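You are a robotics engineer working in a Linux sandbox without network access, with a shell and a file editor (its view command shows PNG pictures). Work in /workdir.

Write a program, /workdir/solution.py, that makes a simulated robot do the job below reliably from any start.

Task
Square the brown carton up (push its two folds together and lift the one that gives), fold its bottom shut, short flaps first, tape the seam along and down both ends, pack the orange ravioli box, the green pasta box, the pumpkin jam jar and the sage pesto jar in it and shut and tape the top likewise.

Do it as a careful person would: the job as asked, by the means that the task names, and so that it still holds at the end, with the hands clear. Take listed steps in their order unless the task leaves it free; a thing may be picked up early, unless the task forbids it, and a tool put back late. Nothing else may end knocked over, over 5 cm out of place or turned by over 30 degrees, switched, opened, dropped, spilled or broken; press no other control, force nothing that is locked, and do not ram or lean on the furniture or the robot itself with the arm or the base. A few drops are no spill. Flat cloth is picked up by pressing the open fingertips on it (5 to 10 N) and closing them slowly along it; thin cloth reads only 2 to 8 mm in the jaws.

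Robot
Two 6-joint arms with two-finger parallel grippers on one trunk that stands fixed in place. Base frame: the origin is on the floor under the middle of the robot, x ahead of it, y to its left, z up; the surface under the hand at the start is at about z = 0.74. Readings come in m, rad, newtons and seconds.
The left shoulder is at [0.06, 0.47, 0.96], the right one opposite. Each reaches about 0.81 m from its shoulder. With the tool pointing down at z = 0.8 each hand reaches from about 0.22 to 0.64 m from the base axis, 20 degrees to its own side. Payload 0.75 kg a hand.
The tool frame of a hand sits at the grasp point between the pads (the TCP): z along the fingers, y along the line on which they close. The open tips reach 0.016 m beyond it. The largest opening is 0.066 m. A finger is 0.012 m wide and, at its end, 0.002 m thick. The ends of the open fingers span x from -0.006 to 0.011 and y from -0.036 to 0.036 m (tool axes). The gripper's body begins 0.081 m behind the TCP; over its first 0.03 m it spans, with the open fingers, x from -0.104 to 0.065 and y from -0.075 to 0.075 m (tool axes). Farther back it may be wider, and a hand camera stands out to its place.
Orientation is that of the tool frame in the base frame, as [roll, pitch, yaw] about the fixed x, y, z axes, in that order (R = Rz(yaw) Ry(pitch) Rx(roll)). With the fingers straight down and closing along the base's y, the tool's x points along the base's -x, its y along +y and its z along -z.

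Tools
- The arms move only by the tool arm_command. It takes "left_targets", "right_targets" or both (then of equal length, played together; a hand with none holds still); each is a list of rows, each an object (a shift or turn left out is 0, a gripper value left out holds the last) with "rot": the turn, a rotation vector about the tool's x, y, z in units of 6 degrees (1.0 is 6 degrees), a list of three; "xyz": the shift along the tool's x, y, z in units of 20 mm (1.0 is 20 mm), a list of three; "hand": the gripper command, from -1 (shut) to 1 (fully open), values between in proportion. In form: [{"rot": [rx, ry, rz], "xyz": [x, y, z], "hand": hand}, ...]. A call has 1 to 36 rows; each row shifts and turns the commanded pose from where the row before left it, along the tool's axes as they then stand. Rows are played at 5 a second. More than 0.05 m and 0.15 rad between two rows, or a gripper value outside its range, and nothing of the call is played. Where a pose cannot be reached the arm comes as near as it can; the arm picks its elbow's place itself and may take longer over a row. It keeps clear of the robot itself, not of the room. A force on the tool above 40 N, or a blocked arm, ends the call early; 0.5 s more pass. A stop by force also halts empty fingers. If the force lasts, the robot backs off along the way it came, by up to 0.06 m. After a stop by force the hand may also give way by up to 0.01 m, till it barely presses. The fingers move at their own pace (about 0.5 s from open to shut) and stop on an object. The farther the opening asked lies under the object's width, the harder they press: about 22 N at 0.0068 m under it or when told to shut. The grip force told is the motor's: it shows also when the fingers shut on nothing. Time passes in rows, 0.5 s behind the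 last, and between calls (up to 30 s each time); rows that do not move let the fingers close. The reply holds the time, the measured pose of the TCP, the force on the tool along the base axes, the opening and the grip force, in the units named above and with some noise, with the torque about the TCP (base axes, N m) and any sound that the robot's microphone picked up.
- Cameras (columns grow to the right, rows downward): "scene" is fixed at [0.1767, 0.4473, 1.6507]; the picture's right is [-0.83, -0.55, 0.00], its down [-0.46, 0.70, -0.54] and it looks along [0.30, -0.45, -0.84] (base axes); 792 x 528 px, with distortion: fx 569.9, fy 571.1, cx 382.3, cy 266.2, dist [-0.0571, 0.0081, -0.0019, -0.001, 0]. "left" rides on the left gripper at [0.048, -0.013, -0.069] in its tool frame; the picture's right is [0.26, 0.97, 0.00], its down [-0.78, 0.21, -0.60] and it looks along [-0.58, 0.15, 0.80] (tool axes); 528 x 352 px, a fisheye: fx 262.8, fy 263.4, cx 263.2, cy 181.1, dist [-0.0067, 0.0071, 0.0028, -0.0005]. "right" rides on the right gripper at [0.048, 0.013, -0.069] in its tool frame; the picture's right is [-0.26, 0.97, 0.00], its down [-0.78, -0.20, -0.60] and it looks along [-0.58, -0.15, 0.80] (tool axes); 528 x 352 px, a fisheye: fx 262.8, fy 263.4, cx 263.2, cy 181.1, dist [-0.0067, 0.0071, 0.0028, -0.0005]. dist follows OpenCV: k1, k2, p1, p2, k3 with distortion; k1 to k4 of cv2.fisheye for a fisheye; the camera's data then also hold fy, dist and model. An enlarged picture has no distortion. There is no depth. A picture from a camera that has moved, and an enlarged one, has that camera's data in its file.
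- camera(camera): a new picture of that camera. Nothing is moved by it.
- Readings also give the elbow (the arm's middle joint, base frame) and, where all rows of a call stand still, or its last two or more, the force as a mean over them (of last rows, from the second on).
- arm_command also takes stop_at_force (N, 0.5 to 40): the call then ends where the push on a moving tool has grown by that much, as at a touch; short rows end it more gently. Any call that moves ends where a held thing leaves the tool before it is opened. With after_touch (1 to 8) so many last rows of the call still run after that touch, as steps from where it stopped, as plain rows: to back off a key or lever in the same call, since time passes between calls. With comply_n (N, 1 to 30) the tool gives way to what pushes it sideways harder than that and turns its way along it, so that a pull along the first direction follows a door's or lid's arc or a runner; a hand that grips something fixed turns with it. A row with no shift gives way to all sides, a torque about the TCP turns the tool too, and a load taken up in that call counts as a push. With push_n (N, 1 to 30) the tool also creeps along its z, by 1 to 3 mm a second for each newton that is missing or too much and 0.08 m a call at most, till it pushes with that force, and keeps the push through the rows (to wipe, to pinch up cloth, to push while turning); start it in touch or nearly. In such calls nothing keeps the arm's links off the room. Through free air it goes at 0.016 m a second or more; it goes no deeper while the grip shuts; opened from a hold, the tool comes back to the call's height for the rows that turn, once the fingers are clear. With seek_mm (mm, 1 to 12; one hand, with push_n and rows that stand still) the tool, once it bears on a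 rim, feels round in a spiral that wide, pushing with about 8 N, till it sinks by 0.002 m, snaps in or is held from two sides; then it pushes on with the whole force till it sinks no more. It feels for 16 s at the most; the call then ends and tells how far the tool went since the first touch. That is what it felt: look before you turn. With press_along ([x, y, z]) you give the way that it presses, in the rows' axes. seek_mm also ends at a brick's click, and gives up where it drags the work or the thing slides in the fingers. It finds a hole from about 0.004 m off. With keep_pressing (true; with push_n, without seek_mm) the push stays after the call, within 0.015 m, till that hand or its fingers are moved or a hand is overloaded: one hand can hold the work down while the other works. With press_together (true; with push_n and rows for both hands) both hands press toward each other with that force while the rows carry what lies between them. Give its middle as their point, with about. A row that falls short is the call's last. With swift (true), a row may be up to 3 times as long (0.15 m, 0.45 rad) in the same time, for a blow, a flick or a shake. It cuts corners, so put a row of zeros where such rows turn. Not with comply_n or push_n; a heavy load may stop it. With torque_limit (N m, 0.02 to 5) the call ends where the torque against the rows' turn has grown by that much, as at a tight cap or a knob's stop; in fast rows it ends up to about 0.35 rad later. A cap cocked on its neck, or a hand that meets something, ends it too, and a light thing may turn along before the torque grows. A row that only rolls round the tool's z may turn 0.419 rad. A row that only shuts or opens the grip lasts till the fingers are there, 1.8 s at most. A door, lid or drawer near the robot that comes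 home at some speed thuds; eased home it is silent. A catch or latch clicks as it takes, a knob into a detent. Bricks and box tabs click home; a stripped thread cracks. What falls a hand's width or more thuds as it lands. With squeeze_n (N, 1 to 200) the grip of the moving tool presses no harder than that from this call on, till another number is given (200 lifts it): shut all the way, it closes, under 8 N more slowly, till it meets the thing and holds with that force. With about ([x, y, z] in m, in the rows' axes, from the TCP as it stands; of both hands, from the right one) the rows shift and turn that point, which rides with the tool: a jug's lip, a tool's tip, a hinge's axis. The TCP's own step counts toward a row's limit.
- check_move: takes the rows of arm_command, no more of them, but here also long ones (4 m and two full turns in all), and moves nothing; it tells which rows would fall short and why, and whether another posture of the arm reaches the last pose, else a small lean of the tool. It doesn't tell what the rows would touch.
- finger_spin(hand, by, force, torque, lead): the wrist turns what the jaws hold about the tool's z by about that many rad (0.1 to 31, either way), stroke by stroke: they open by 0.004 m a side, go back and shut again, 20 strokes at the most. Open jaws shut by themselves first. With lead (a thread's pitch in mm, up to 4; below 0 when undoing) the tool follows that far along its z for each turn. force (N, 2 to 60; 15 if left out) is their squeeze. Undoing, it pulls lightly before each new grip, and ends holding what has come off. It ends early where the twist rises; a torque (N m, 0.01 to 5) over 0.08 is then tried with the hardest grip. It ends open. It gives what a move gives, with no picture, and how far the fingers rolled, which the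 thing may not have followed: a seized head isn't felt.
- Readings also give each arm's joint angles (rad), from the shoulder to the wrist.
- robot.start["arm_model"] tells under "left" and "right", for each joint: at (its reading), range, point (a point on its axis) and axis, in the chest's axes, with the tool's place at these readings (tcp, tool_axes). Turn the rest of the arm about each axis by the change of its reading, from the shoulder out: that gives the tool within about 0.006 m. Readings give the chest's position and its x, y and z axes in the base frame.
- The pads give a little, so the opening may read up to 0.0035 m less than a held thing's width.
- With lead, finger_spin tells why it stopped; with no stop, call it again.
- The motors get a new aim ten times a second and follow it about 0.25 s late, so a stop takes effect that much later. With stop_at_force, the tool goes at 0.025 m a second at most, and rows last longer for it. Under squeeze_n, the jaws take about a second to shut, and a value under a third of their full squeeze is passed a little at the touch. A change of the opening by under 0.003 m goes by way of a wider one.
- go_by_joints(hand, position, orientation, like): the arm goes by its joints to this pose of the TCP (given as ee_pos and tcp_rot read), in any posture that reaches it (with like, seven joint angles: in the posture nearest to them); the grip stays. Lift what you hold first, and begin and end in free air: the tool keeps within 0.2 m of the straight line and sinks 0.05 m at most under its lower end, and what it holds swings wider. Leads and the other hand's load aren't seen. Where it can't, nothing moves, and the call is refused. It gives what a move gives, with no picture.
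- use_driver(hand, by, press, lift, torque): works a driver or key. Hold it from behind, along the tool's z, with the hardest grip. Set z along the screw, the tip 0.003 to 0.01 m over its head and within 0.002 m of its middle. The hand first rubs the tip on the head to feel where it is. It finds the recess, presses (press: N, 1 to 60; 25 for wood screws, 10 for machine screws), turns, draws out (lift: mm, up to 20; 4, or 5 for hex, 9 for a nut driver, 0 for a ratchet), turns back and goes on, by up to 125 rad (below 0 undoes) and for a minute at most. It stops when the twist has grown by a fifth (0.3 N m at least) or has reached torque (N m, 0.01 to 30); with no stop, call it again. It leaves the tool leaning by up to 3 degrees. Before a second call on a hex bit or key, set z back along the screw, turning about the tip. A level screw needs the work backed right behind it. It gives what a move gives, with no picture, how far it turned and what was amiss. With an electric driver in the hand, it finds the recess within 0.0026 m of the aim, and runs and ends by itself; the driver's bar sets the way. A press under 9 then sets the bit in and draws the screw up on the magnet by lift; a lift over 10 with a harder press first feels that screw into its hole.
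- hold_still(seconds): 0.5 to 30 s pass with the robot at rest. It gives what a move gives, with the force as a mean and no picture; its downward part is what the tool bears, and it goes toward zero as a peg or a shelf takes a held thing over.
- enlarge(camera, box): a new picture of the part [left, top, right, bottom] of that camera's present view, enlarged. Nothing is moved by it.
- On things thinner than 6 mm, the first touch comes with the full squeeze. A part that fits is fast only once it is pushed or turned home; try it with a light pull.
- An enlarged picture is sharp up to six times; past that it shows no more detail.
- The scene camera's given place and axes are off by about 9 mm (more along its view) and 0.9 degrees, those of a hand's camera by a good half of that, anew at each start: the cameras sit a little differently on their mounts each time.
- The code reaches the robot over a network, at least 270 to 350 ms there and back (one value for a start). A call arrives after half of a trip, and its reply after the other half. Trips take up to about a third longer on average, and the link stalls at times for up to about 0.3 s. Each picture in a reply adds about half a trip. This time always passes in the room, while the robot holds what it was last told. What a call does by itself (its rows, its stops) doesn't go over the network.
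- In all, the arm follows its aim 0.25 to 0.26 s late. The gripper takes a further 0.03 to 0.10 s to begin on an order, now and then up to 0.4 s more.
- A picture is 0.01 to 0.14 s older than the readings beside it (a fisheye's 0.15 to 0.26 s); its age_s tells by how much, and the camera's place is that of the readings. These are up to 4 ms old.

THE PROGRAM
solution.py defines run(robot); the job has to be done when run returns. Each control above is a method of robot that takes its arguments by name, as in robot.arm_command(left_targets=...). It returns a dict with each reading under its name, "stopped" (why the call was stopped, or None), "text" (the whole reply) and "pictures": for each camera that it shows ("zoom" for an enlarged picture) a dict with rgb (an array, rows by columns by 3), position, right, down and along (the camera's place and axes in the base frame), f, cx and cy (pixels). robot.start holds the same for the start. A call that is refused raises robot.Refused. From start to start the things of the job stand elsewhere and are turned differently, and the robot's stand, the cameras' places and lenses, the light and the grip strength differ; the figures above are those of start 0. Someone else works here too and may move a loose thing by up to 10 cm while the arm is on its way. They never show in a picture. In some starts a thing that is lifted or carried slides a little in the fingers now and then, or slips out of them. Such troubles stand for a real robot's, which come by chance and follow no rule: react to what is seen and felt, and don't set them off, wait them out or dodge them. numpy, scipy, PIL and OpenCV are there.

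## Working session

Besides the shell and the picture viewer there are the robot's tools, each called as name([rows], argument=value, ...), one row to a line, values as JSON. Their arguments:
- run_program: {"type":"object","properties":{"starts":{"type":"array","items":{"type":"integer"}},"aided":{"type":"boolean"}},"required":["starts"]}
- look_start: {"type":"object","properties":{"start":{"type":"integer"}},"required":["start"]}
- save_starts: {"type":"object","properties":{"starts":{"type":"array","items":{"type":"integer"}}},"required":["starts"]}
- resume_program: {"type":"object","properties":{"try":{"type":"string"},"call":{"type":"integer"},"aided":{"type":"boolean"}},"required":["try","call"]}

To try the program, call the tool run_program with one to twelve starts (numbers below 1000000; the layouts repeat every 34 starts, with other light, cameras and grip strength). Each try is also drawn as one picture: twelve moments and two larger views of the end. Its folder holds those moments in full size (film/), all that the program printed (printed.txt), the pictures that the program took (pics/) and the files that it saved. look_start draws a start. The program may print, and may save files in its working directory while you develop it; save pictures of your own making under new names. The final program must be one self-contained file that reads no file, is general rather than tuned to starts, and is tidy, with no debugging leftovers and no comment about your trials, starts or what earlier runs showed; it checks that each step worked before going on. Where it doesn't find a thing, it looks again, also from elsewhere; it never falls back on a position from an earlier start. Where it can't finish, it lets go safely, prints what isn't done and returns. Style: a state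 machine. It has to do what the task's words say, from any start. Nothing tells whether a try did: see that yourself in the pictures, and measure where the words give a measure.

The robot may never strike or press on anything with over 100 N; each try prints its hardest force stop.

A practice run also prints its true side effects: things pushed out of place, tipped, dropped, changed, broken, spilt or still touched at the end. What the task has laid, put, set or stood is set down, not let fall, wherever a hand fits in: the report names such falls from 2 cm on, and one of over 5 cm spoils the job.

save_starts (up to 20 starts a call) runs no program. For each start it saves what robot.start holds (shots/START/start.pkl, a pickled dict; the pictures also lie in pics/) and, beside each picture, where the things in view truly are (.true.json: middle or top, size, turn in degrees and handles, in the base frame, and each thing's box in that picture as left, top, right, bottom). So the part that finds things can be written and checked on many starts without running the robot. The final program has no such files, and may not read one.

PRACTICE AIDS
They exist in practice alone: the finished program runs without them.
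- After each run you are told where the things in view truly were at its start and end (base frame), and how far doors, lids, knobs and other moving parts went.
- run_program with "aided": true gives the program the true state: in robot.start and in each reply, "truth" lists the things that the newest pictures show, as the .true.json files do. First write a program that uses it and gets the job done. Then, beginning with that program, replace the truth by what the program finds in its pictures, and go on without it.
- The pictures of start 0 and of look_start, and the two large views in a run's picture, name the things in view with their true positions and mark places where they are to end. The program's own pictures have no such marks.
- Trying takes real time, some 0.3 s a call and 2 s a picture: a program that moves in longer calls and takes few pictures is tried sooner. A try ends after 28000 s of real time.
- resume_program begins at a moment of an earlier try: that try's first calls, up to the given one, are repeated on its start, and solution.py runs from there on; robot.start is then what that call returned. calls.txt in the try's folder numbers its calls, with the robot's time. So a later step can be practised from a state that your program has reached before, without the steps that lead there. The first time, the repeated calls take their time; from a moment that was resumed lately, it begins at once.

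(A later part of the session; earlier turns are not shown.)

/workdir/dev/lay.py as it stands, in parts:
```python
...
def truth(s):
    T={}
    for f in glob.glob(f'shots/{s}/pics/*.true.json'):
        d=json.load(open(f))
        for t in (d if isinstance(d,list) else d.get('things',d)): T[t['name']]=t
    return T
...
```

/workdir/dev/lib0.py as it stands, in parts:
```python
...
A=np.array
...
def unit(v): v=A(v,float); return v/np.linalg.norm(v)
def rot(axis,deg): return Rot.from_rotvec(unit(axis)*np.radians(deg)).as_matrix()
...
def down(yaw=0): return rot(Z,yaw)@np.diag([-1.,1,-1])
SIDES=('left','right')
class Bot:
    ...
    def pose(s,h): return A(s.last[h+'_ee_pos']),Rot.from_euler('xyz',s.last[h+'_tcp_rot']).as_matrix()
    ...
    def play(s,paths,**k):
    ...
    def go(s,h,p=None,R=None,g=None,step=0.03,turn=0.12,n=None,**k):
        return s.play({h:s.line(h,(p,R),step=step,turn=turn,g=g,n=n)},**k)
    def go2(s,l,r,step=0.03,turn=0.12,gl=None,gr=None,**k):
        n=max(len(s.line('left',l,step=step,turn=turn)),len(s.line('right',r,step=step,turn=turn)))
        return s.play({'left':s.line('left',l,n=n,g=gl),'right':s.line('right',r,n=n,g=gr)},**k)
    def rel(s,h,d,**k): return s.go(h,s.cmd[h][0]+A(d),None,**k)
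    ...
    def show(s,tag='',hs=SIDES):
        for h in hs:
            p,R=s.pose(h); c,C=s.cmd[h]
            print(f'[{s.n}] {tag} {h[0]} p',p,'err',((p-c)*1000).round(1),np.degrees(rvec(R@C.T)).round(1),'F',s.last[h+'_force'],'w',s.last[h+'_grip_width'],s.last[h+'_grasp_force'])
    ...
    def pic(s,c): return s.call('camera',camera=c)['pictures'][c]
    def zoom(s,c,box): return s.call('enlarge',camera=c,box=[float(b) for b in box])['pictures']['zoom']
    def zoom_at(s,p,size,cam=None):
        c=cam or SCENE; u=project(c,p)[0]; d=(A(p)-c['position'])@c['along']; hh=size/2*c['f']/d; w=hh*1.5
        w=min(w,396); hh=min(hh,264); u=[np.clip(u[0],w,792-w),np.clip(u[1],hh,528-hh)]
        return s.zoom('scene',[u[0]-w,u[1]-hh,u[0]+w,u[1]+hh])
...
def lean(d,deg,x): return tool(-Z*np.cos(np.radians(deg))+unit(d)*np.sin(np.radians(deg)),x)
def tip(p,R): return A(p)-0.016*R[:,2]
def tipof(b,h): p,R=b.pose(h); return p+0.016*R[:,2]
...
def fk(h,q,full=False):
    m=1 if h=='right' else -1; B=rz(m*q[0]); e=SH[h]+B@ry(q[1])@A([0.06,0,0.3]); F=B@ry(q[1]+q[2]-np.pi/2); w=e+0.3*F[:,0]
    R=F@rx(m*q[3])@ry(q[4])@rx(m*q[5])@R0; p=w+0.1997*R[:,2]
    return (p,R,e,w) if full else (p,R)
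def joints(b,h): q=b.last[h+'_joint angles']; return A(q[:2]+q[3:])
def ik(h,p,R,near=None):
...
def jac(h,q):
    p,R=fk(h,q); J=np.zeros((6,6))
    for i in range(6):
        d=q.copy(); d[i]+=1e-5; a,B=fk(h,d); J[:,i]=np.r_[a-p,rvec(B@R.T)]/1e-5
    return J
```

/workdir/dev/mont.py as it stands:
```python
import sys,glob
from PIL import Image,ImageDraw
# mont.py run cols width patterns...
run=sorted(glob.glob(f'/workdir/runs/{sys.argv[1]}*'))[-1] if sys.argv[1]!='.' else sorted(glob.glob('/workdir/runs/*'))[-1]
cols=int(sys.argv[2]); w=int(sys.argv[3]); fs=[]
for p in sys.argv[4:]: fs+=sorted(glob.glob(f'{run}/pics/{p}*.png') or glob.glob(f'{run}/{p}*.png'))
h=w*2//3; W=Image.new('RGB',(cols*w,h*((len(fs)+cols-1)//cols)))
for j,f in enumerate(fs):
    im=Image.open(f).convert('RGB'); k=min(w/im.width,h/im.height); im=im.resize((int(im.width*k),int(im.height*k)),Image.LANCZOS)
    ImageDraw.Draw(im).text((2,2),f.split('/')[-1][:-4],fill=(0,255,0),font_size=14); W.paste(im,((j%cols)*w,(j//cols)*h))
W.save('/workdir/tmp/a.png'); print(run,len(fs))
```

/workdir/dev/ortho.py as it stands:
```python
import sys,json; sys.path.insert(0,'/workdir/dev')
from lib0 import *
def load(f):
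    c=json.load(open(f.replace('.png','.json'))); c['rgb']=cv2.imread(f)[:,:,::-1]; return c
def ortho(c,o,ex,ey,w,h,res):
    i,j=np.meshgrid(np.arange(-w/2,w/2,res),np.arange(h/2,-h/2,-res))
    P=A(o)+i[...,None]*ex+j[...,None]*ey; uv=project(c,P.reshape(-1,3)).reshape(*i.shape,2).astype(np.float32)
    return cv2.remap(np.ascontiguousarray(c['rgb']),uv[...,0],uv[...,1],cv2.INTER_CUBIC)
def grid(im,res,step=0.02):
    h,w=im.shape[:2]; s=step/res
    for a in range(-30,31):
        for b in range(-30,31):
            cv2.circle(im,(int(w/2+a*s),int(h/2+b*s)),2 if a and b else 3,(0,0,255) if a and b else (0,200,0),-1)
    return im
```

run_program(starts=[14], aided=true)

```text
start 14: the program ran to its end; ended at 102 s after 86 calls; force stops 2, the hardest at 40 N; side effects: pc carton left is still touched; picture: runs/018_start14/film.png
truly, at the start (base frame, m): brown carton middle [0.369, -0.03, 0.742], turned -72.0 degrees; orange ravioli box middle [0.518, 0.282, 0.768], turned -83.0 degrees; brown carton inside top [0.327, -0.044, 0.818], turned -72.0 degrees; green pasta box middle [0.424, 0.271, 0.768], turned -83.0 degrees; pumpkin jam jar middle [0.314, 0.306, 0.772], turned -83.0 degrees; sage pesto jar middle [0.325, 0.211, 0.772], turned -83.0 degrees; gift board middle [0.414, 0.27, 0.744], turned -83.0 degrees; brown carton left wall middle [0.358, 0.004, 0.748], turned to 2.0 degrees (shut 90.0, open 0.0); brown carton left bottom flap middle [0.278, -0.023, 0.748], turned to 0.0 degrees (shut 90.0, open 0.0); brown carton front bottom flap middle [0.285, -0.058, 0.742], turned to 0.0 degrees (shut 90.0, open 0.0); brown carton left top flap middle [0.439, 0.031, 0.748], turned to 0.0 degrees (shut 90.0, open 0.0);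 brown carton front top flap middle [0.454, -0.002, 0.742], turned to 0.0 degrees (shut 90.0, open 0.0); brown carton back wall middle [0.417, -0.172, 0.751], turned to 178.0 degrees (shut 90.0, open 0.0); brown carton back bottom flap middle [0.332, -0.2, 0.751], turned to 0.0 degrees (shut 90.0, open 0.0); brown carton back top flap middle [0.501, -0.144, 0.751], turned to 0.0 degrees (shut 90.0, open 0.0); brown carton right bottom flap middle [0.347, -0.232, 0.744], turned to -0.0 degrees (shut 90.0, open 0.0)
truly, at the end (base frame, m): brown carton middle [0.379, -0.055, 0.742], turned -70.0 degrees; orange ravioli box middle [0.518, 0.282, 0.768], turned -83.0 degrees; brown carton inside top [0.337, -0.07, 0.818], turned -70.0 degrees; green pasta box middle [0.424, 0.271, 0.768], turned -83.0 degrees; pumpkin jam jar middle [0.314, 0.306, 0.772], turned -83.0 degrees; sage pesto jar middle [0.325, 0.211, 0.772], turned -83.0 degrees; brown carton left wall middle [0.367, -0.022, 0.748], turned to 2.0 degrees (shut 90.0, open 0.0); brown carton back wall middle [0.43, -0.196, 0.751], turned to 178.0 degrees (shut 90.0, open 0.0); brown carton right bottom flap middle [0.362, -0.258, 0.744], turned to -0.0 degrees (shut 90.0, open 0.0); brown carton left top flap middle [0.447, 0.007, 0.748], turned to 0.0 degrees (shut 90.0, open 0.0); brown carton left bottom flap middle [0.288, -0.051, 0.748], turned to 0.0 degrees (shut 90.0, open 0.0); brown carton back top flap middle [0.514, -0.166, 0.751], turned to 0.1 degrees (shut 90.0, open 0.0); brown carton back bottom flap middle [0.347, -0.226, 0.751], turned to 0.1 degrees (shut 90.0, open 0.0); red tape gun middle [0.448, -0.435, 0.769], turned 11.0 degrees; brown carton front top flap middle [0.463, -0.025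, 0.742], turned to 0.0 degrees (shut 90.0, open 0.0); brown carton front bottom flap middle [0.296, -0.085, 0.742], turned to 0.1 degrees (shut 90.0, open 0.0)
truly, parts that move: brown carton left wall turns from 90 (shut) to 0 (open) degrees: 2 at the start, 2 to 8.4 on the way, 2 at the end; brown carton left bottom flap turns from 90 (shut) to 0 (open) degrees: 0 at the start, 0 to 0 on the way, 0 at the end; brown carton front bottom flap turns from 90 (shut) to 0 (open) degrees: 0 at the start, 0 to 0.1 on the way, 0.1 at the end; brown carton left top flap turns from 90 (shut) to 0 (open) degrees: 0 at the start, 0 to 0 on the way, 0 at the end; brown carton front top flap turns from 90 (shut) to 0 (open) degrees: 0 at the start, 0 to 0 on the way, 0 at the end; brown carton back wall turns from 90 (shut) to 0 (open) degrees: 178 at the start, 171.6 to 178 on the way, 178 at the end; brown carton back bottom flap turns from 90 (shut) to 0 (open) degrees: 0 at the start, 0 to 0.1 on the way, 0.1 at the end; brown carton back top flap turns from 90 (shut) to 0 (open) degrees: 0 at the start, 0 to 0.1 on the way, 0.1 at the end
wide25/wide5 touch [0.743  0.7397]
  STOP 7 stopped in row 1 (left hand): the force on the tool passed its limit at 40 N (the readings are from after the 
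   415/22,3 412/-2,-1 409/9,1 398/8,1 388/9,0 377/8,1 370/11,2 369/19,8 369/25,12 | 369/26,13,z-3 369/28,13,z-2 369/29,14,z-0 368/31,13,z7 368/31,16,z11 368/33,18,z17
[21] wide25/wide5:  lw=2 ltf=0 lbf=0 rbf=-0 bw=178 ftf=0 fbf=0 bbf=0 btf=0 | ([0.371, -0.034, 0.748], -72.0, 3)
wide25/wide25 touch [0.743  0.7384]
  STOP 39 stopped in row 1 (left hand): the force on the tool passed its limit at 40 N (the readings are from after the 
   417/12,4 414/20,7 404/21,9 390/22,1 378/11,2 374/18,6 373/30,11 | 373/2,0,z1 373/4,1,z1 373/4,2,z2 370/8,1,z6 368/5,-0,z10 366/7,-1,z15
[45] wide25/wide25:  lw=2 bw=178 ltf=0 rbf=-0 lbf=0 btf=0 bbf=0 ftf=0 fbf=0 | ([0.371, -0.037, 0.742], -70.0, 0)
wide10/wide15 touch [0.7409 0.7394]
   417/12,4 411/14,5 403/11,9 395/14,8 379/15,2 378/22,8 | 378/23,9,z1 378/23,11,z1 378/24,12,z3 378/25,14,z5 378/26,14,z9 378/27,13,z15
[68] wide10/wide15:  lw=8 lbf=0 bw=172 ltf=0 rbf=-0 fbf=0 btf=0 bbf=0 ftf=0 | ([0.377, -0.044, 0.742], -71.0, 0)
wide25/thin25 touch [0.7429 0.7415]
   416/20,3 406/21,4 394/13,1 384/21,-0 375/17,-0 362/10,0 351/11,1 |
[86] wide25/thin25:  lw=2 bw=178 rbf=-0 ltf=0 lbf=0 btf=0 bbf=0 ftf=0 fbf=0 | ([0.379, -0.055, 0.742], -70.0, 0)
```

```bash
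cd /workdir
cat > dev/e9.py <<'E'
def attempt(b,ll,lr,sq,g=0.2):
    t=b.truth['brown carton']; c=A(t['centre']); c[2]=0.74; u=rot(Z,t['yaw']+90)@X; v=np.cross(Z,u)
    RL=lean(-v,ll,v); RR=lean(v,lr,-v)
    P={'left':c+v*0.124,'right':c-v*0.278}
    b.go2((tip(P['left']+Z*0.04,RL),RL),(tip(P['right']+Z*0.04,RR),RR),gl=g,gr=g)
    b.go2((tip(P['left']+Z*0.012,RL),RL),(tip(P['right']+Z*0.010,RR),RR))
    e={h:(P[h]-tipof(b,h))*A([1,1,0]) for h in SIDES}
    b.go2((b.cmd['left'][0]+e['left']-Z*0.02,None),(b.cmd['right'][0]+e['right']-Z*0.018,None),n=5)
    z0=A([tipof(b,h)[2] for h in SIDES]); off=(b.cmd['left'][0]-b.cmd['right'][0])@v-(b.pose('left')[0]-b.pose('right')[0])@v
    gap=(tipof(b,'left')-tipof(b,'right'))@v-0.382
    b.go2((b.cmd['left'][0]-v*sq*0.4,None),(b.cmd['right'][0]+v*(gap+sq*0.6)+Z*0.008,None),n=8)
    d=(tipof(b,'left')-tipof(b,'right'))@v; F=(b.last['left_force']@v,-(b.last['right_force']@v)); z1=A([tipof(b,h)[2] for h in SIDES])
    b.rel('right',Z*0.035+v*0.002,n=10); z2=A([tipof(b,h)[2] for h in SIDES]); F2=-(b.last['right_force']@v)
    b.pic('scene'); T=b.truth; th=[T[k]['now'] for k in('brown carton left wall','brown carton right wall') if k in T][0]
    print(f'[{b.n}] L{ll} R{lr} sq{sq}: z0',(z0*1000-740).round(),'z1',(z1*1000-740).round(),'z2',(z2*1000-740).round(),f'd{d*1000:.0f} F {F[0]:.0f},{F[1]:.0f},{F2:.0f} -> th {th:.0f} tilt',T['brown carton']['tilt'])
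    b.go2((b.cmd['left'][0]+v*(sq*0.4+0.005)+Z*0.005,None),(b.cmd['right'][0]-v*(sq*0.6+0.02)-Z*0.012,None),n=5)
    b.go2((b.cmd['left'][0]+Z*0.04,None),(b.cmd['right'][0]+Z*0.02,None)); b.pic('scene')
def main(b):
    b.go2(([0.33,0.11,0.9],down()),([0.45,-0.3,0.9],down()))
    for sq in (0.02,0.035):
        for ll in (0,10,20):
            for lr in (5,15,25): attempt(b,ll,lr,sq)
E
./mk dev/e9.py
```

```text
(no output)
```

run_program(starts=[14], aided=true)

```text
start 14: the program ran to its end; ended at 224 s after 163 calls; force stops 10, the hardest at 45 N; side effects: pc board was pushed out of place; picture: runs/019_start14/film.png
truly, at the start (base frame, m): brown carton middle [0.369, -0.03, 0.742], turned -72.0 degrees; orange ravioli box middle [0.518, 0.282, 0.768], turned -83.0 degrees; brown carton inside top [0.327, -0.044, 0.818], turned -72.0 degrees; green pasta box middle [0.424, 0.271, 0.768], turned -83.0 degrees; pumpkin jam jar middle [0.314, 0.306, 0.772], turned -83.0 degrees; sage pesto jar middle [0.325, 0.211, 0.772], turned -83.0 degrees; gift board middle [0.414, 0.27, 0.744], turned -83.0 degrees; brown carton left wall middle [0.358, 0.004, 0.748], turned to 2.0 degrees (shut 90.0, open 0.0); brown carton left bottom flap middle [0.278, -0.023, 0.748], turned to 0.0 degrees (shut 90.0, open 0.0); brown carton front bottom flap middle [0.285, -0.058, 0.742], turned to 0.0 degrees (shut 90.0, open 0.0); brown carton left top flap middle [0.439, 0.031, 0.748], turned to 0.0 degrees (shut 90.0, open 0.0); brown carton front top flap middle [0.454, -0.002, 0.742], turned to 0.0 degrees (shut 90.0, open 0.0); brown carton back wall middle [0.417, -0.172, 0.751], turned to 178.0 degrees (shut 90.0, open 0.0); brown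 carton back bottom flap middle [0.332, -0.2, 0.751], turned to 0.0 degrees (shut 90.0, open 0.0); brown carton back top flap middle [0.501, -0.144, 0.751], turned to 0.0 degrees (shut 90.0, open 0.0); brown carton right bottom flap middle [0.347, -0.232, 0.744], turned to -0.0 degrees (shut 90.0, open 0.0)
truly, at the end (base frame, m): brown carton middle [0.376, 0.075, 0.742], turned -93.0 degrees; orange ravioli box middle [0.527, 0.314, 0.768], turned -95.0 degrees; brown carton inside top [0.332, 0.077, 0.818], turned -93.0 degrees; green pasta box middle [0.431, 0.32, 0.768], turned -94.0 degrees; pumpkin jam jar middle [0.33, 0.374, 0.772], turned -93.0 degrees; sage pesto jar middle [0.323, 0.288, 0.772], turned -94.0 degrees; brown carton left wall middle [0.378, 0.11, 0.748], turned to 2.0 degrees (shut 90.0, open 0.0); gift board middle [0.422, 0.322, 0.744], turned -94.0 degrees; brown carton left bottom flap middle [0.293, 0.114, 0.748], turned to 0.1 degrees (shut 90.0, open 0.0); brown carton right wall middle [0.368, -0.11, 0.744], turned to 2.0 degrees (shut 90.0, open 0.0); brown carton left top flap middle [0.463, 0.106, 0.748], turned to 0.1 degrees (shut 90.0, open 0.0); brown carton right top flap middle [0.452, -0.114, 0.744], turned to 0.0 degrees (shut 90.0, open 0.0); brown carton right bottom flap middle [0.283, -0.106, 0.744], turned to -0.0 degrees (shut 90.0, open 0.0); brown carton front bottom flap middle [0.288, 0.079, 0.742], turned to 0.0 degrees (shut 90.0, open 0.0); brown carton back wall middle [0.369, -0.075, 0.751], turned to 178.0 degrees (shut 90.0, open 0.0); brown carton front top flap middle [0.465, 0.071, 0.742], turned to 0.1 degrees (shut 90.0, open 0.0)
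truly, parts that move: brown carton left wall turns from 90 (shut) to 0 (open) degrees: 2 at the start, 2 to 2 on the way, 2 at the end; brown carton left bottom flap turns from 90 (shut) to 0 (open) degrees: 0 at the start, 0 to 0.1 on the way, 0.1 at the end; brown carton front bottom flap turns from 90 (shut) to 0 (open) degrees: 0 at the start, 0 to 0 on the way, 0 at the end; brown carton left top flap turns from 90 (shut) to 0 (open) degrees: 0 at the start, 0 to 0.1 on the way, 0.1 at the end; brown carton front top flap turns from 90 (shut) to 0 (open) degrees: 0 at the start, 0 to 0.1 on the way, 0.1 at the end; brown carton back wall turns from 90 (shut) to 0 (open) degrees: 178 at the start, 178 to 178 on the way, 178 at the end; brown carton back bottom flap turns from 90 (shut) to 0 (open) degrees: 0 at the start, 0 to 0.4 on the way, 0.4 at the end; brown carton back top flap turns from 90 (shut) to 0 (open) degrees: 0 at the start, 0 to 0.3 on the way, 0.3 at the end
.] z1 [1. 0.] z2 [ 1. 22.] d377 F 14,7,7 -> th 2 tilt 4
  STOP 41 stopped in row 2 (left hand): the force on the tool passed its limit at 40 N (the readings are from after the 
[43] L10 R15 sq0.02: z0 [1. 1.] z1 [1. 1.] z2 [ 1. 24.] d386 F -6,0,-0 -> th 2 tilt 0
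[52] L10 R25 sq0.02: z0 [ 1. -1.] z1 [ 1. -0.] z2 [ 1. 24.] d380 F 20,9,-0 -> th 2 tilt 0
[61] L20 R5 sq0.02: z0 [2. 0.] z1 [2. 3.] z2 [ 2. 22.] d374 F 22,7,1 -> th 2 tilt 0
  STOP 68 stopped in row 2 (left hand): the force on the tool passed its limit at 41 N (the readings are from after the 
[70] L20 R15 sq0.02: z0 [2. 0.] z1 [2. 2.] z2 [ 2. 24.] d393 F -1,-1,-0 -> th 2 tilt 0
  STOP 77 stopped in row 2 (left hand): the force on the tool passed its limit at 40 N (the readings are from after the 
[79] L20 R25 sq0.02: z0 [ 2. -1.] z1 [2. 1.] z2 [ 2. 25.] d401 F 0,-0,-1 -> th 2 tilt 0
  STOP 86 stopped in row 2 (left hand): the force on the tool passed its limit at 40 N (the readings are from after the 
[88] L0 R5 sq0.035: z0 [0. 0.] z1 [0. 1.] z2 [ 0. 24.] d377 F 2,-2,-1 -> th 2 tilt 0
  STOP 95 stopped in row 2 (left hand): the force on the tool passed its limit at 40 N (the readings are from after the 
[97] L0 R15 sq0.035: z0 [1. 1.] z1 [-0.  2.] z2 [ 0. 24.] d379 F -6,1,-0 -> th 2 tilt 0
[106] L0 R25 sq0.035: z0 [ 0. -0.] z1 [0. 0.] z2 [ 0. 19.] d381 F 30,24,16 -> th 2 tilt 3
[115] L10 R5 sq0.035: z0 [1. 0.] z1 [1. 1.] z2 [ 1. 19.] d374 F 21,18,13 -> th 2 tilt 3
  STOP 122 stopped in row 2 (left hand): the force on the tool passed its limit at 40 N (the readings are from after the 
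[124] L10 R15 sq0.035: z0 [1. 1.] z1 [1. 1.] z2 [ 1. 26.] d377 F -6,0,0 -> th 2 tilt 0
  STOP 131 stopped in row 2 (left hand): the force on the tool passed its limit at 40 N (the readings are from after the 
[133] L10 R25 sq0.035: z0 [1. 0.] z1 [1. 1.] z2 [ 1. 27.] d387 F -8,-10,-3 -> th 2 tilt 0
  STOP 140 stopped in row 2 (right hand): the force on the tool passed its limit at 40 N (the readings are from after the
[142] L20 R5 sq0.035: z0 [3. 0.] z1 [2. 1.] z2 [ 2. 24.] d391 F 2,-11,1 -> th 2 tilt 0
  STOP 149 stopped in row 2 (left hand): the force on the tool passed its limit at 42 N (the readings are from after the 
[151] L20 R15 sq0.035: z0 [3. 2.] z1 [3. 2.] z2 [ 3. 25.] d387 F -3,-9,-2 -> th 2 tilt 0
  STOP 158 stopped in row 2 (left hand): the force on the tool passed its limit at 45 N (the readings are from after the 
[160] L20 R25 sq0.035: z0 [3. 1.] z1 [3. 1.] z2 [ 3. 27.] d380 F -4,-11,-4 -> th 2 tilt 0
```

```bash
cd /workdir; grep -v STOP runs/019_start14/printed.txt | head -5; python3 - <<'E'
import sys,pickle,json; sys.path.insert(0,'dev')
from ortho import *
L=pickle.load(open('runs/006_start2/log.pkl','rb')); out=[]
for n,ax in ((3,0),(6,1),(8,1)):
    r=[e for e in L if e[0]==n][0][3]; p=A(r['right_ee_pos']); R=Rot.from_euler('xyz',r['right_tcp_rot']).as_matrix()
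    c=load(f'runs/006_start2/pics/{n:03d}_zoom.png'); im=ortho(c,p-R[:,2]*0.02,R[:,ax],-R[:,2],0.13,0.15,0.00028)
    im=(255*(im/255.)**0.55).astype('u1'); out.append(grid(im,0.00028,0.01))
cv2.imwrite('tmp/a.png',np.hstack(out)[:,:,::-1])
E
```

```text
[7] L0 R5 sq0.02: z0 [0. 0.] z1 [0. 0.] z2 [ 0. 21.] d379 F 28,6,5 -> th 2 tilt 3
[16] L0 R15 sq0.02: z0 [0. 1.] z1 [0. 0.] z2 [ 0. 24.] d380 F 23,5,6 -> th 2 tilt 3
[25] L0 R25 sq0.02: z0 [0. 0.] z1 [-0. -1.] z2 [ 0. 26.] d381 F 26,11,1 -> th 2 tilt 0
[34] L10 R5 sq0.02: z0 [1. 0.] z1 [1. 0.] z2 [ 1. 22.] d377 F 14,7,7 -> th 2 tilt 4
[43] L10 R15 sq0.02: z0 [1. 1.] z1 [1. 1.] z2 [ 1. 24.] d386 F -6,0,-0 -> th 2 tilt 0Traceback (most recent call last):
  File "<stdin>", line 5, in <module>
KeyError: 'right_ee_pos'
```

View /workdir/tmp/a.png

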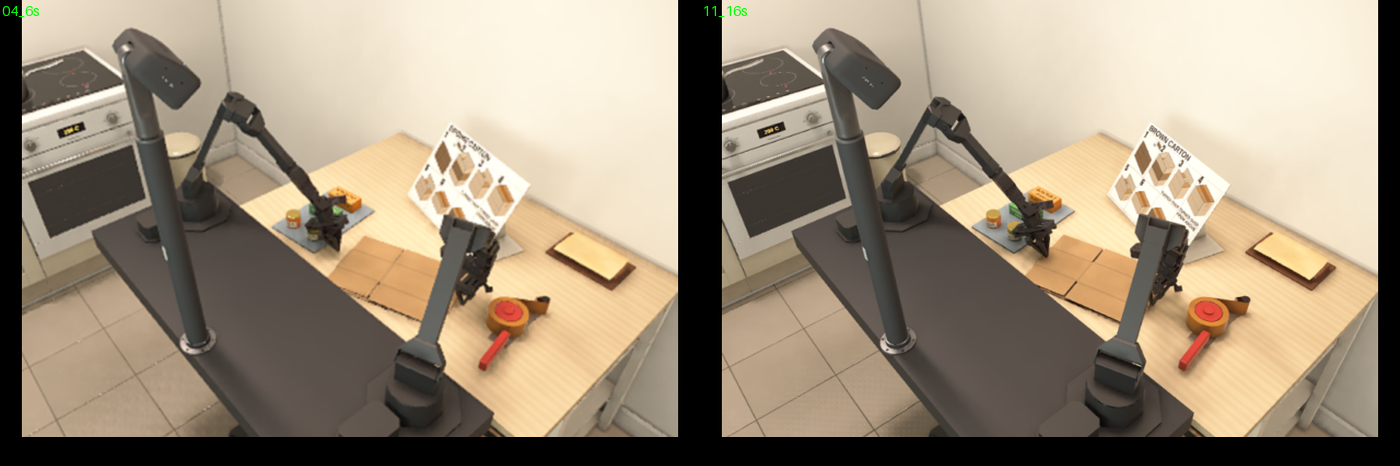

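```bash
cd /workdir && python3 - <<'E'
import sys,pickle,json; sys.path.insert(0,'dev')
from ortho import *
L=pickle.load(open('runs/006_start2/log.pkl','rb')); out=[]
for n,ax in ((3,0),(6,1),(8,1)):
    r=[e for e in L if e[0]<=n and 'right_ee_pos' in e[3]][-1][3]; p=A(r['right_ee_pos']); R=Rot.from_euler('xyz',r['right_tcp_rot']).as_matrix()
    c=load(f'runs/006_start2/pics/{n:03d}_zoom.png'); im=ortho(c,p-R[:,2]*0.02,R[:,ax],-R[:,2],0.13,0.15,0.00028)
    im=(255*(im/255.)**0.55).astype('u1'); out.append(grid(im,0.00028,0.01))
cv2.imwrite('tmp/a.png',np.hstack(out)[:,:,::-1])
E
```

```text
(no output)
```

View /workdir/tmp/a.png

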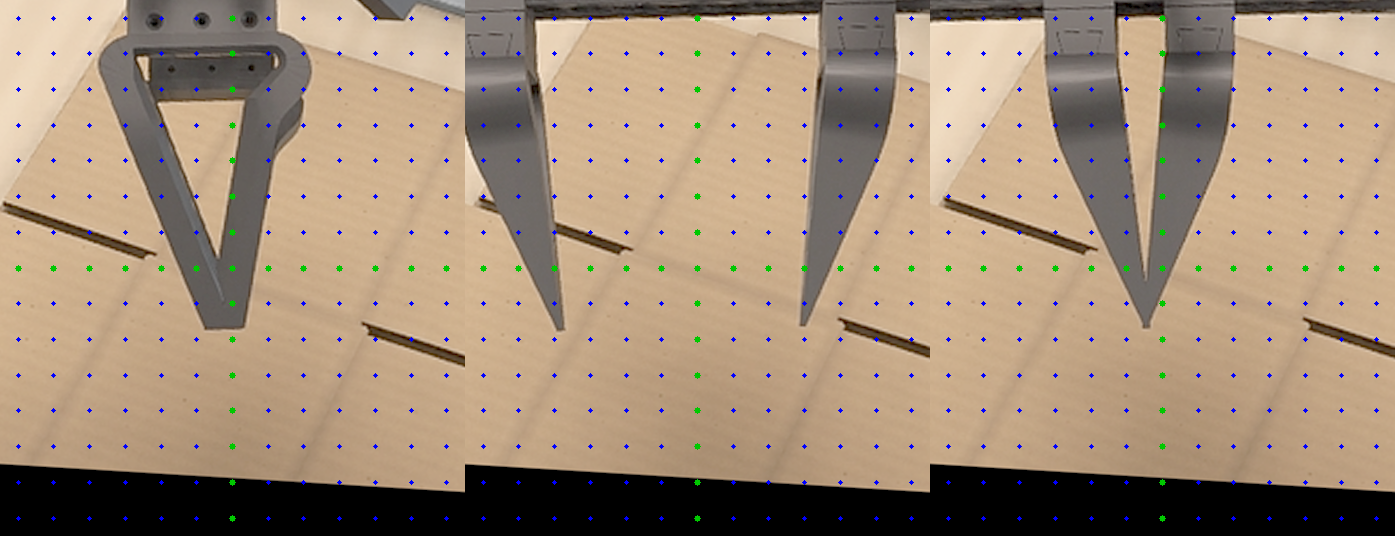

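```bash
cd /workdir && cat > dev/e10.py <<'E'
def main(b):
    t=b.truth['brown carton']; c=A(t['centre']); c[2]=0.74; u=rot(Z,t['yaw']+90)@X; v=np.cross(Z,u)
    b.go2(([0.3,0.35,1.0],down()),([0.3,-0.45,1.0],down()))
    for p in (c+v*0.11-u*0.09,c-v*0.26-u*0.09,c-v*0.075-u*0.11): b.zoom_at(p,0.16)
    R=lean(u,25,u); b.go('right',tip(c-v*0.26-u*0.17+Z*0.03,R),R); b.zoom('right',[140,60,400,233])
    b.go('right',tip(c-v*0.28-u*0.09+Z*0.03,R),R); b.zoom('right',[140,60,400,233])
    R=lean(u,10,u); b.go('left',tip(c+v*0.11-u*0.10+Z*0.03,R),R); b.zoom('left',[140,60,400,233])
E
sed -i 's/lean(u,25,u)/lean(u,25,-u)/; s/lean(u,10,u)/lean(u,10,-u)/' dev/e10.py; ./mk dev/e10.py
```

```text
(no output)
```

run_program(starts=[14], aided=true)

```text
start 14: the program ran to its end; ended at 16 s after 10 calls; force stops 0; side effects: none; picture: runs/020_start14/film.png
truly, at the start (base frame, m): brown carton middle [0.369, -0.03, 0.742], turned -72.0 degrees; orange ravioli box middle [0.518, 0.282, 0.768], turned -83.0 degrees; brown carton inside top [0.327, -0.044, 0.818], turned -72.0 degrees; green pasta box middle [0.424, 0.271, 0.768], turned -83.0 degrees; pumpkin jam jar middle [0.314, 0.306, 0.772], turned -83.0 degrees; sage pesto jar middle [0.325, 0.211, 0.772], turned -83.0 degrees; gift board middle [0.414, 0.27, 0.744], turned -83.0 degrees; brown carton left wall middle [0.358, 0.004, 0.748], turned to 2.0 degrees (shut 90.0, open 0.0); brown carton left bottom flap middle [0.278, -0.023, 0.748], turned to 0.0 degrees (shut 90.0, open 0.0); brown carton front bottom flap middle [0.285, -0.058, 0.742], turned to 0.0 degrees (shut 90.0, open 0.0); brown carton left top flap middle [0.439, 0.031, 0.748], turned to 0.0 degrees (shut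 90.0, open 0.0); brown carton front top flap middle [0.454, -0.002, 0.742], turned to 0.0 degrees (shut 90.0, open 0.0); brown carton back wall middle [0.417, -0.172, 0.751], turned to 178.0 degrees (shut 90.0, open 0.0); brown carton back bottom flap middle [0.332, -0.2, 0.751], turned to 0.0 degrees (shut 90.0, open 0.0); brown carton back top flap middle [0.501, -0.144, 0.751], turned to 0.0 degrees (shut 90.0, open 0.0); brown carton right bottom flap middle [0.347, -0.232, 0.744], turned to -0.0 degrees (shut 90.0, open 0.0)
truly, at the end (base frame, m): brown carton middle [0.369, -0.03, 0.742], turned -72.0 degrees; orange ravioli box middle [0.518, 0.282, 0.768], turned -83.0 degrees; brown carton inside top [0.327, -0.044, 0.818], turned -72.0 degrees; green pasta box middle [0.424, 0.271, 0.768], turned -83.0 degrees; pumpkin jam jar middle [0.314, 0.306, 0.772], turned -83.0 degrees; sage pesto jar middle [0.325, 0.211, 0.772], turned -83.0 degrees; brown carton left bottom flap middle [0.278, -0.023, 0.748], turned to 0.0 degrees (shut 90.0, open 0.0); brown carton front bottom flap middle [0.285, -0.058, 0.742], turned to 0.0 degrees (shut 90.0, open 0.0); brown carton right bottom flap middle [0.347, -0.232, 0.744], turned to -0.0 degrees (shut 90.0, open 0.0); brown carton left wall middle [0.358, 0.004, 0.748], turned to 2.0 degrees (shut 90.0, open 0.0); red tape gun middle [0.453, -0.438, 0.769], turned 9.0 degrees; brown carton right wall middle [0.428, -0.205, 0.744], turned to 2.0 degrees (shut 90.0, open 0.0); brown carton back bottom flap middle [0.332, -0.2, 0.751], turned to 0.0 degrees (shut 90.0, open 0.0); brown carton back wall middle [0.417, -0.172, 0.751], turned to 178.0 degrees (shut 90.0, open 0.0); brown carton left top flap middle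 [0.439, 0.031, 0.748], turned to 0.0 degrees (shut 90.0, open 0.0); brown carton front top flap middle [0.454, -0.002, 0.742], turned to 0.0 degrees (shut 90.0, open 0.0)
truly, parts that move: brown carton left wall turns from 90 (shut) to 0 (open) degrees: 2 at the start, 2 to 2 on the way, 2 at the end; brown carton left bottom flap turns from 90 (shut) to 0 (open) degrees: 0 at the start, 0 to 0 on the way, 0 at the end; brown carton front bottom flap turns from 90 (shut) to 0 (open) degrees: 0 at the start, 0 to 0 on the way, 0 at the end; brown carton left top flap turns from 90 (shut) to 0 (open) degrees: 0 at the start, 0 to 0 on the way, 0 at the end; brown carton front top flap turns from 90 (shut) to 0 (open) degrees: 0 at the start, 0 to 0 on the way, 0 at the end; brown carton back wall turns from 90 (shut) to 0 (open) degrees: 178 at the start, 178 to 178 on the way, 178 at the end; brown carton back bottom flap turns from 90 (shut) to 0 (open) degrees: 0 at the start, 0 to 0 on the way, 0 at the end; brown carton back top flap turns from 90 (shut) to 0 (open) degrees: 0 at the start, 0 to 0 on the way, 0 at the end
```

```bash
cd /workdir; python3 dev/mont.py . 2 760 '*zoom'
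```

```text
/workdir/runs/020_start14 6
```

View /workdir/tmp/a.png

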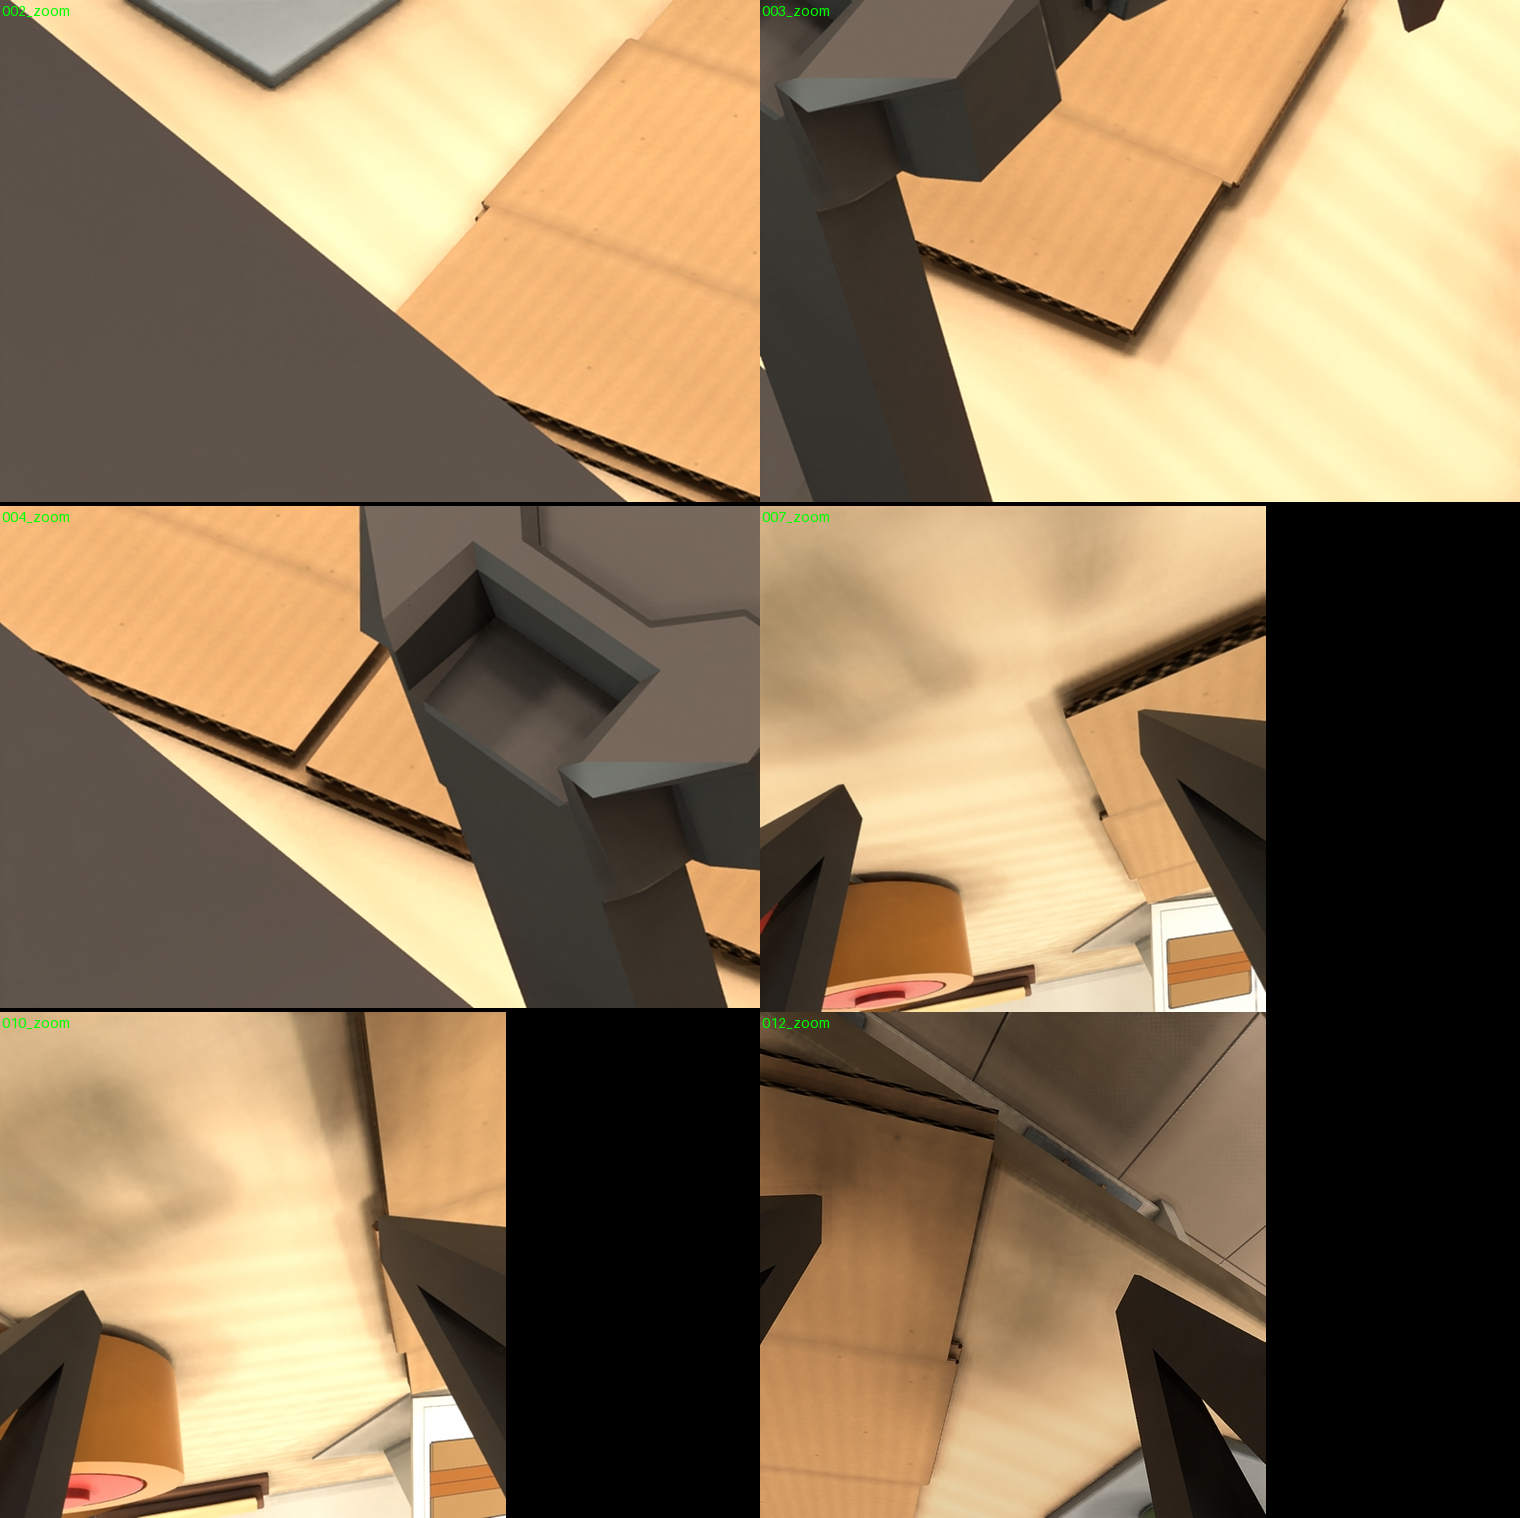

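```bash
cd /workdir
python3 - <<'E'
import sys,pickle,glob; sys.path.insert(0,'dev')
from lib0 import *
for runs in (['014','015'],['018','019','020'],['011','012','013']):
  for h in SIDES:
    D=[];T=[];Q=[]
    for r in runs:
        for e in pickle.load(open(glob.glob(f'runs/{r}*/log.pkl')[0],'rb')):
            r_=e[3]
            if e[1]!='arm_command' or r_['stopped'] or 'out of reach' in r_['text'] or h+'_targets' not in e[2]: continue
            q=r_[h+'_joint angles']; q=A(q[:2]+q[3:]); qc=ik(h,*e[4][h],near=q); p,R=fk(h,q)
            if qc is None or abs(qc-q).max()>0.3: continue
            D.append(qc-q); T.append(-jac(h,q).T@np.r_[r_[h+'_force'],r_[h+'_ft_torque']]); Q.append(q)
    D=A(D);T=A(T)
    if len(D)<10: continue
    print(runs,h,len(D))
    for j in range(6):
        k,c=np.polyfit(D[:,j],T[:,j],1); print(f'   j{j} k={k:.0f} c={c:.2f} res={np.std(T[:,j]-k*D[:,j]-c):.2f} tau pct',np.percentile(T[:,j],[2,25,50,75,98]).round(2))
E
```

```text
['014', '015'] right 15
   j0 k=28 c=0.04 res=0.23 tau pct [-0.44 -0.03  0.1   0.24  0.46]
   j1 k=32 c=-1.01 res=1.17 tau pct [-2.61 -1.92 -1.15 -0.38  1.69]
   j2 k=200 c=0.70 res=1.61 tau pct [-4.61 -3.89 -3.31 -1.52  2.97]
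   j3 k=5 c=0.01 res=0.08 tau pct [-0.17 -0.04 -0.02  0.04  0.12]
   j4 k=-133 c=0.37 res=1.28 tau pct [-2.77 -2.24 -1.91  0.14  1.7 ]
   j5 k=-1 c=0.01 res=0.02 tau pct [-0.03 -0.01  0.02  0.02  0.04]
['018', '019', '020'] left 177
   j0 k=107 c=0.08 res=0.55 tau pct [-1.06 -0.23  0.12  0.76  3.55]
   j1 k=71 c=1.08 res=1.91 tau pct [-2.04 -0.28  1.06  3.44  6.5 ]
   j2 k=267 c=0.40 res=1.51 tau pct [-7.91 -3.4  -0.82  2.02  6.96]
   j3 k=3 c=0.08 res=0.36 tau pct [-0.72 -0.1   0.06  0.33  0.99]
   j4 k=77 c=-0.53 res=1.84 tau pct [-4.68 -1.94 -0.91  0.8   2.82]
   j5 k=2 c=0.01 res=0.09 tau pct [-0.17 -0.05  0.02  0.06  0.26]
['018', '019', '020'] right 196
   j0 k=124 c=0.04 res=0.98 tau pct [-0.53 -0.05  0.25  1.34  5.83]
   j1 k=86 c=0.55 res=1.28 tau pct [-2.93 -1.49 -0.4   1.36  4.43]
   j2 k=168 c=0.48 res=1.68 tau pct [-3.84 -1.18  0.81  1.85  4.73]
   j3 k=14 c=0.28 res=0.69 tau pct [-0.31 -0.12  0.02  0.33  2.46]
   j4 k=53 c=0.38 res=1.10 tau pct [-2.51 -0.27  0.26  1.33  2.57]
   j5 k=1 c=0.04 res=0.10 tau pct [-0.1  -0.01  0.02  0.06  0.32]
['011', '012', '013'] right 30
   j0 k=-2 c=0.38 res=0.83 tau pct [-1.46 -0.11  0.39  0.77  1.64]
   j1 k=182 c=0.69 res=1.64 tau pct [-3.99 -0.15  1.74  3.81  8.26]
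   j2 k=262 c=0.71 res=0.96 tau pct [-4.4   0.31  2.98  4.53  7.75]
   j3 k=76 c=0.02 res=0.62 tau pct [-1.91 -1.34 -0.84 -0.11  1.31]
   j4 k=44 c=0.37 res=0.76 tau pct [-2.02 -0.41 -0.07  0.57  1.28]
   j5 k=17 c=0.05 res=0.10 tau pct [-0.2  -0.09 -0.03  0.45  0.84]
```

```bash
cd /workdir && cat >> dev/lib0.py <<'E'
KP=A([170,265,227,75,37,15.])
def load(b,h,p,R,F,at=0.016):
    q=ik(h,p,R,near=joints(b,h)); F=A(F,float)
    return fk(h,q+jac(h,q).T@np.r_[F,np.cross(at*R[:,2],F)]/KP)
def frame(b):
    t=b.truth['brown carton']; c=A(t['centre']); c[2]=0.74; u=rot(Z,t['yaw']+90)@X; return c,u,np.cross(Z,u)
def theta(b):
    b.pic('scene'); T=b.truth
    for k in('brown carton left wall','brown carton right wall'):
        if k in T: return T[k]['now']
    return 180-T['brown carton back wall']['now'] if 'brown carton back wall' in T else -1
def mm(p): return (A(p)*1000).round().astype(int)
E
cat > dev/e11.py <<'E'
def pop(b,ll,lr,F):
    c,u,v=frame(b); RL=lean(-v,ll,v); RR=lean(v,lr,-v); g=0.2
    P={'left':c+v*0.124,'right':c-v*0.278}
    b.go2((tip(P['left']+Z*0.06,RL),RL),(tip(P['right']+Z*0.06,RR),RR),gl=g,gr=g)
    b.go2((tip(P['left']+Z*0.012,RL),RL),(tip(P['right']+Z*0.010,RR),RR))
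    e={h:(P[h]-tipof(b,h))*A([1,1,0]) for h in SIDES}
    b.go2((b.cmd['left'][0]+e['left']-Z*0.02,None),(b.cmd['right'][0]+e['right']-Z*0.018,None),n=5)
    L=tipof(b,'left'); Rr=tipof(b,'right'); print('touch',mm(L),mm(Rr))
    Rr=Rr+v*((L-Rr)@v-0.378)+Z*0.002
    b.go2(load(b,'left',tip(L,RL),RL,-Z*2),load(b,'right',tip(Rr,RR),RR,v*3),step=0.005)
    b.go2(load(b,'left',tip(L,RL),RL,-v*F-Z*2),load(b,'right',tip(Rr,RR),RR,v*F),step=0.006); b.show('sq')
    L=tipof(b,'left'); Rr=tipof(b,'right'); d0=(L-Rr)@v; print('d0',d0)
    for h in (0.02,0.04,0.06,0.08):
        p=Rr+Z*h+v*(d0-np.sqrt(d0**2-h*h)); n=unit(L-p); a=np.degrees(np.arcsin(h/d0))
        b.go2(load(b,'left',tip(L,RL),RL,-n*F-Z*2),load(b,'right',tip(p,RR),RR,n*F),n=6)
        d=tipof(b,'left')-tipof(b,'right'); th=theta(b); print(' h',mm(-d[2]),'len',mm(np.linalg.norm(d)),'th',th,b.last['left_force'],b.last['right_force'])
        if th>8: return L,Rr,v,RL,th
def main(b):
    x=pop(b,19,15,26)
    if not x: return
    L,Rr,v,RL,th=x; B=Rr+v*0.15-Z*0.005
    arc=lambda t:B+0.15*(-np.cos(np.radians(t))*v+np.sin(np.radians(t))*Z)
    for t0,t1 in((th,35),(35,50),(50,62),(62,75),(75,90),(90,110),(110,125),(125,140)):
        l=[];r=[]
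        for t in np.linspace(t0,t1,7)[1:]:
            RR=lean(v,np.interp(t,[20,60],[15,-12]),-v); a=np.radians(min(t,80)); n=v*np.cos(a)-Z*np.sin(a); f=np.interp(t,[10,35],[20,10])
            r.append((*load(b,'right',tip(arc(t),RR),RR,n*f),None)); l.append((*load(b,'left',tip(L,RL),RL,-v*f*np.cos(a)-Z*2),None))
        if t1>62: b.play({'right':r})
        else: b.play({'left':l,'right':r})
        print(t1,'th',theta(b),'tip err',mm(tipof(b,'right')-arc(t1)),b.last['right_force'],b.truth.get('brown carton',{}).get('centre'))
        if t1==62:
            b.rel('left',v*0.02+Z*0.02); b.rel('left',v*0.08+Z*0.06); b.rel('left',v*0.1+Z*0.1); print('left off',theta(b))
    b.rel('right',Z*0.06-v*0.06,step=0.006); b.rel('right',Z*0.05-v*0.08,step=0.01); print('free',theta(b))
E
./mk dev/e11.py
```

```text
(no output)
```

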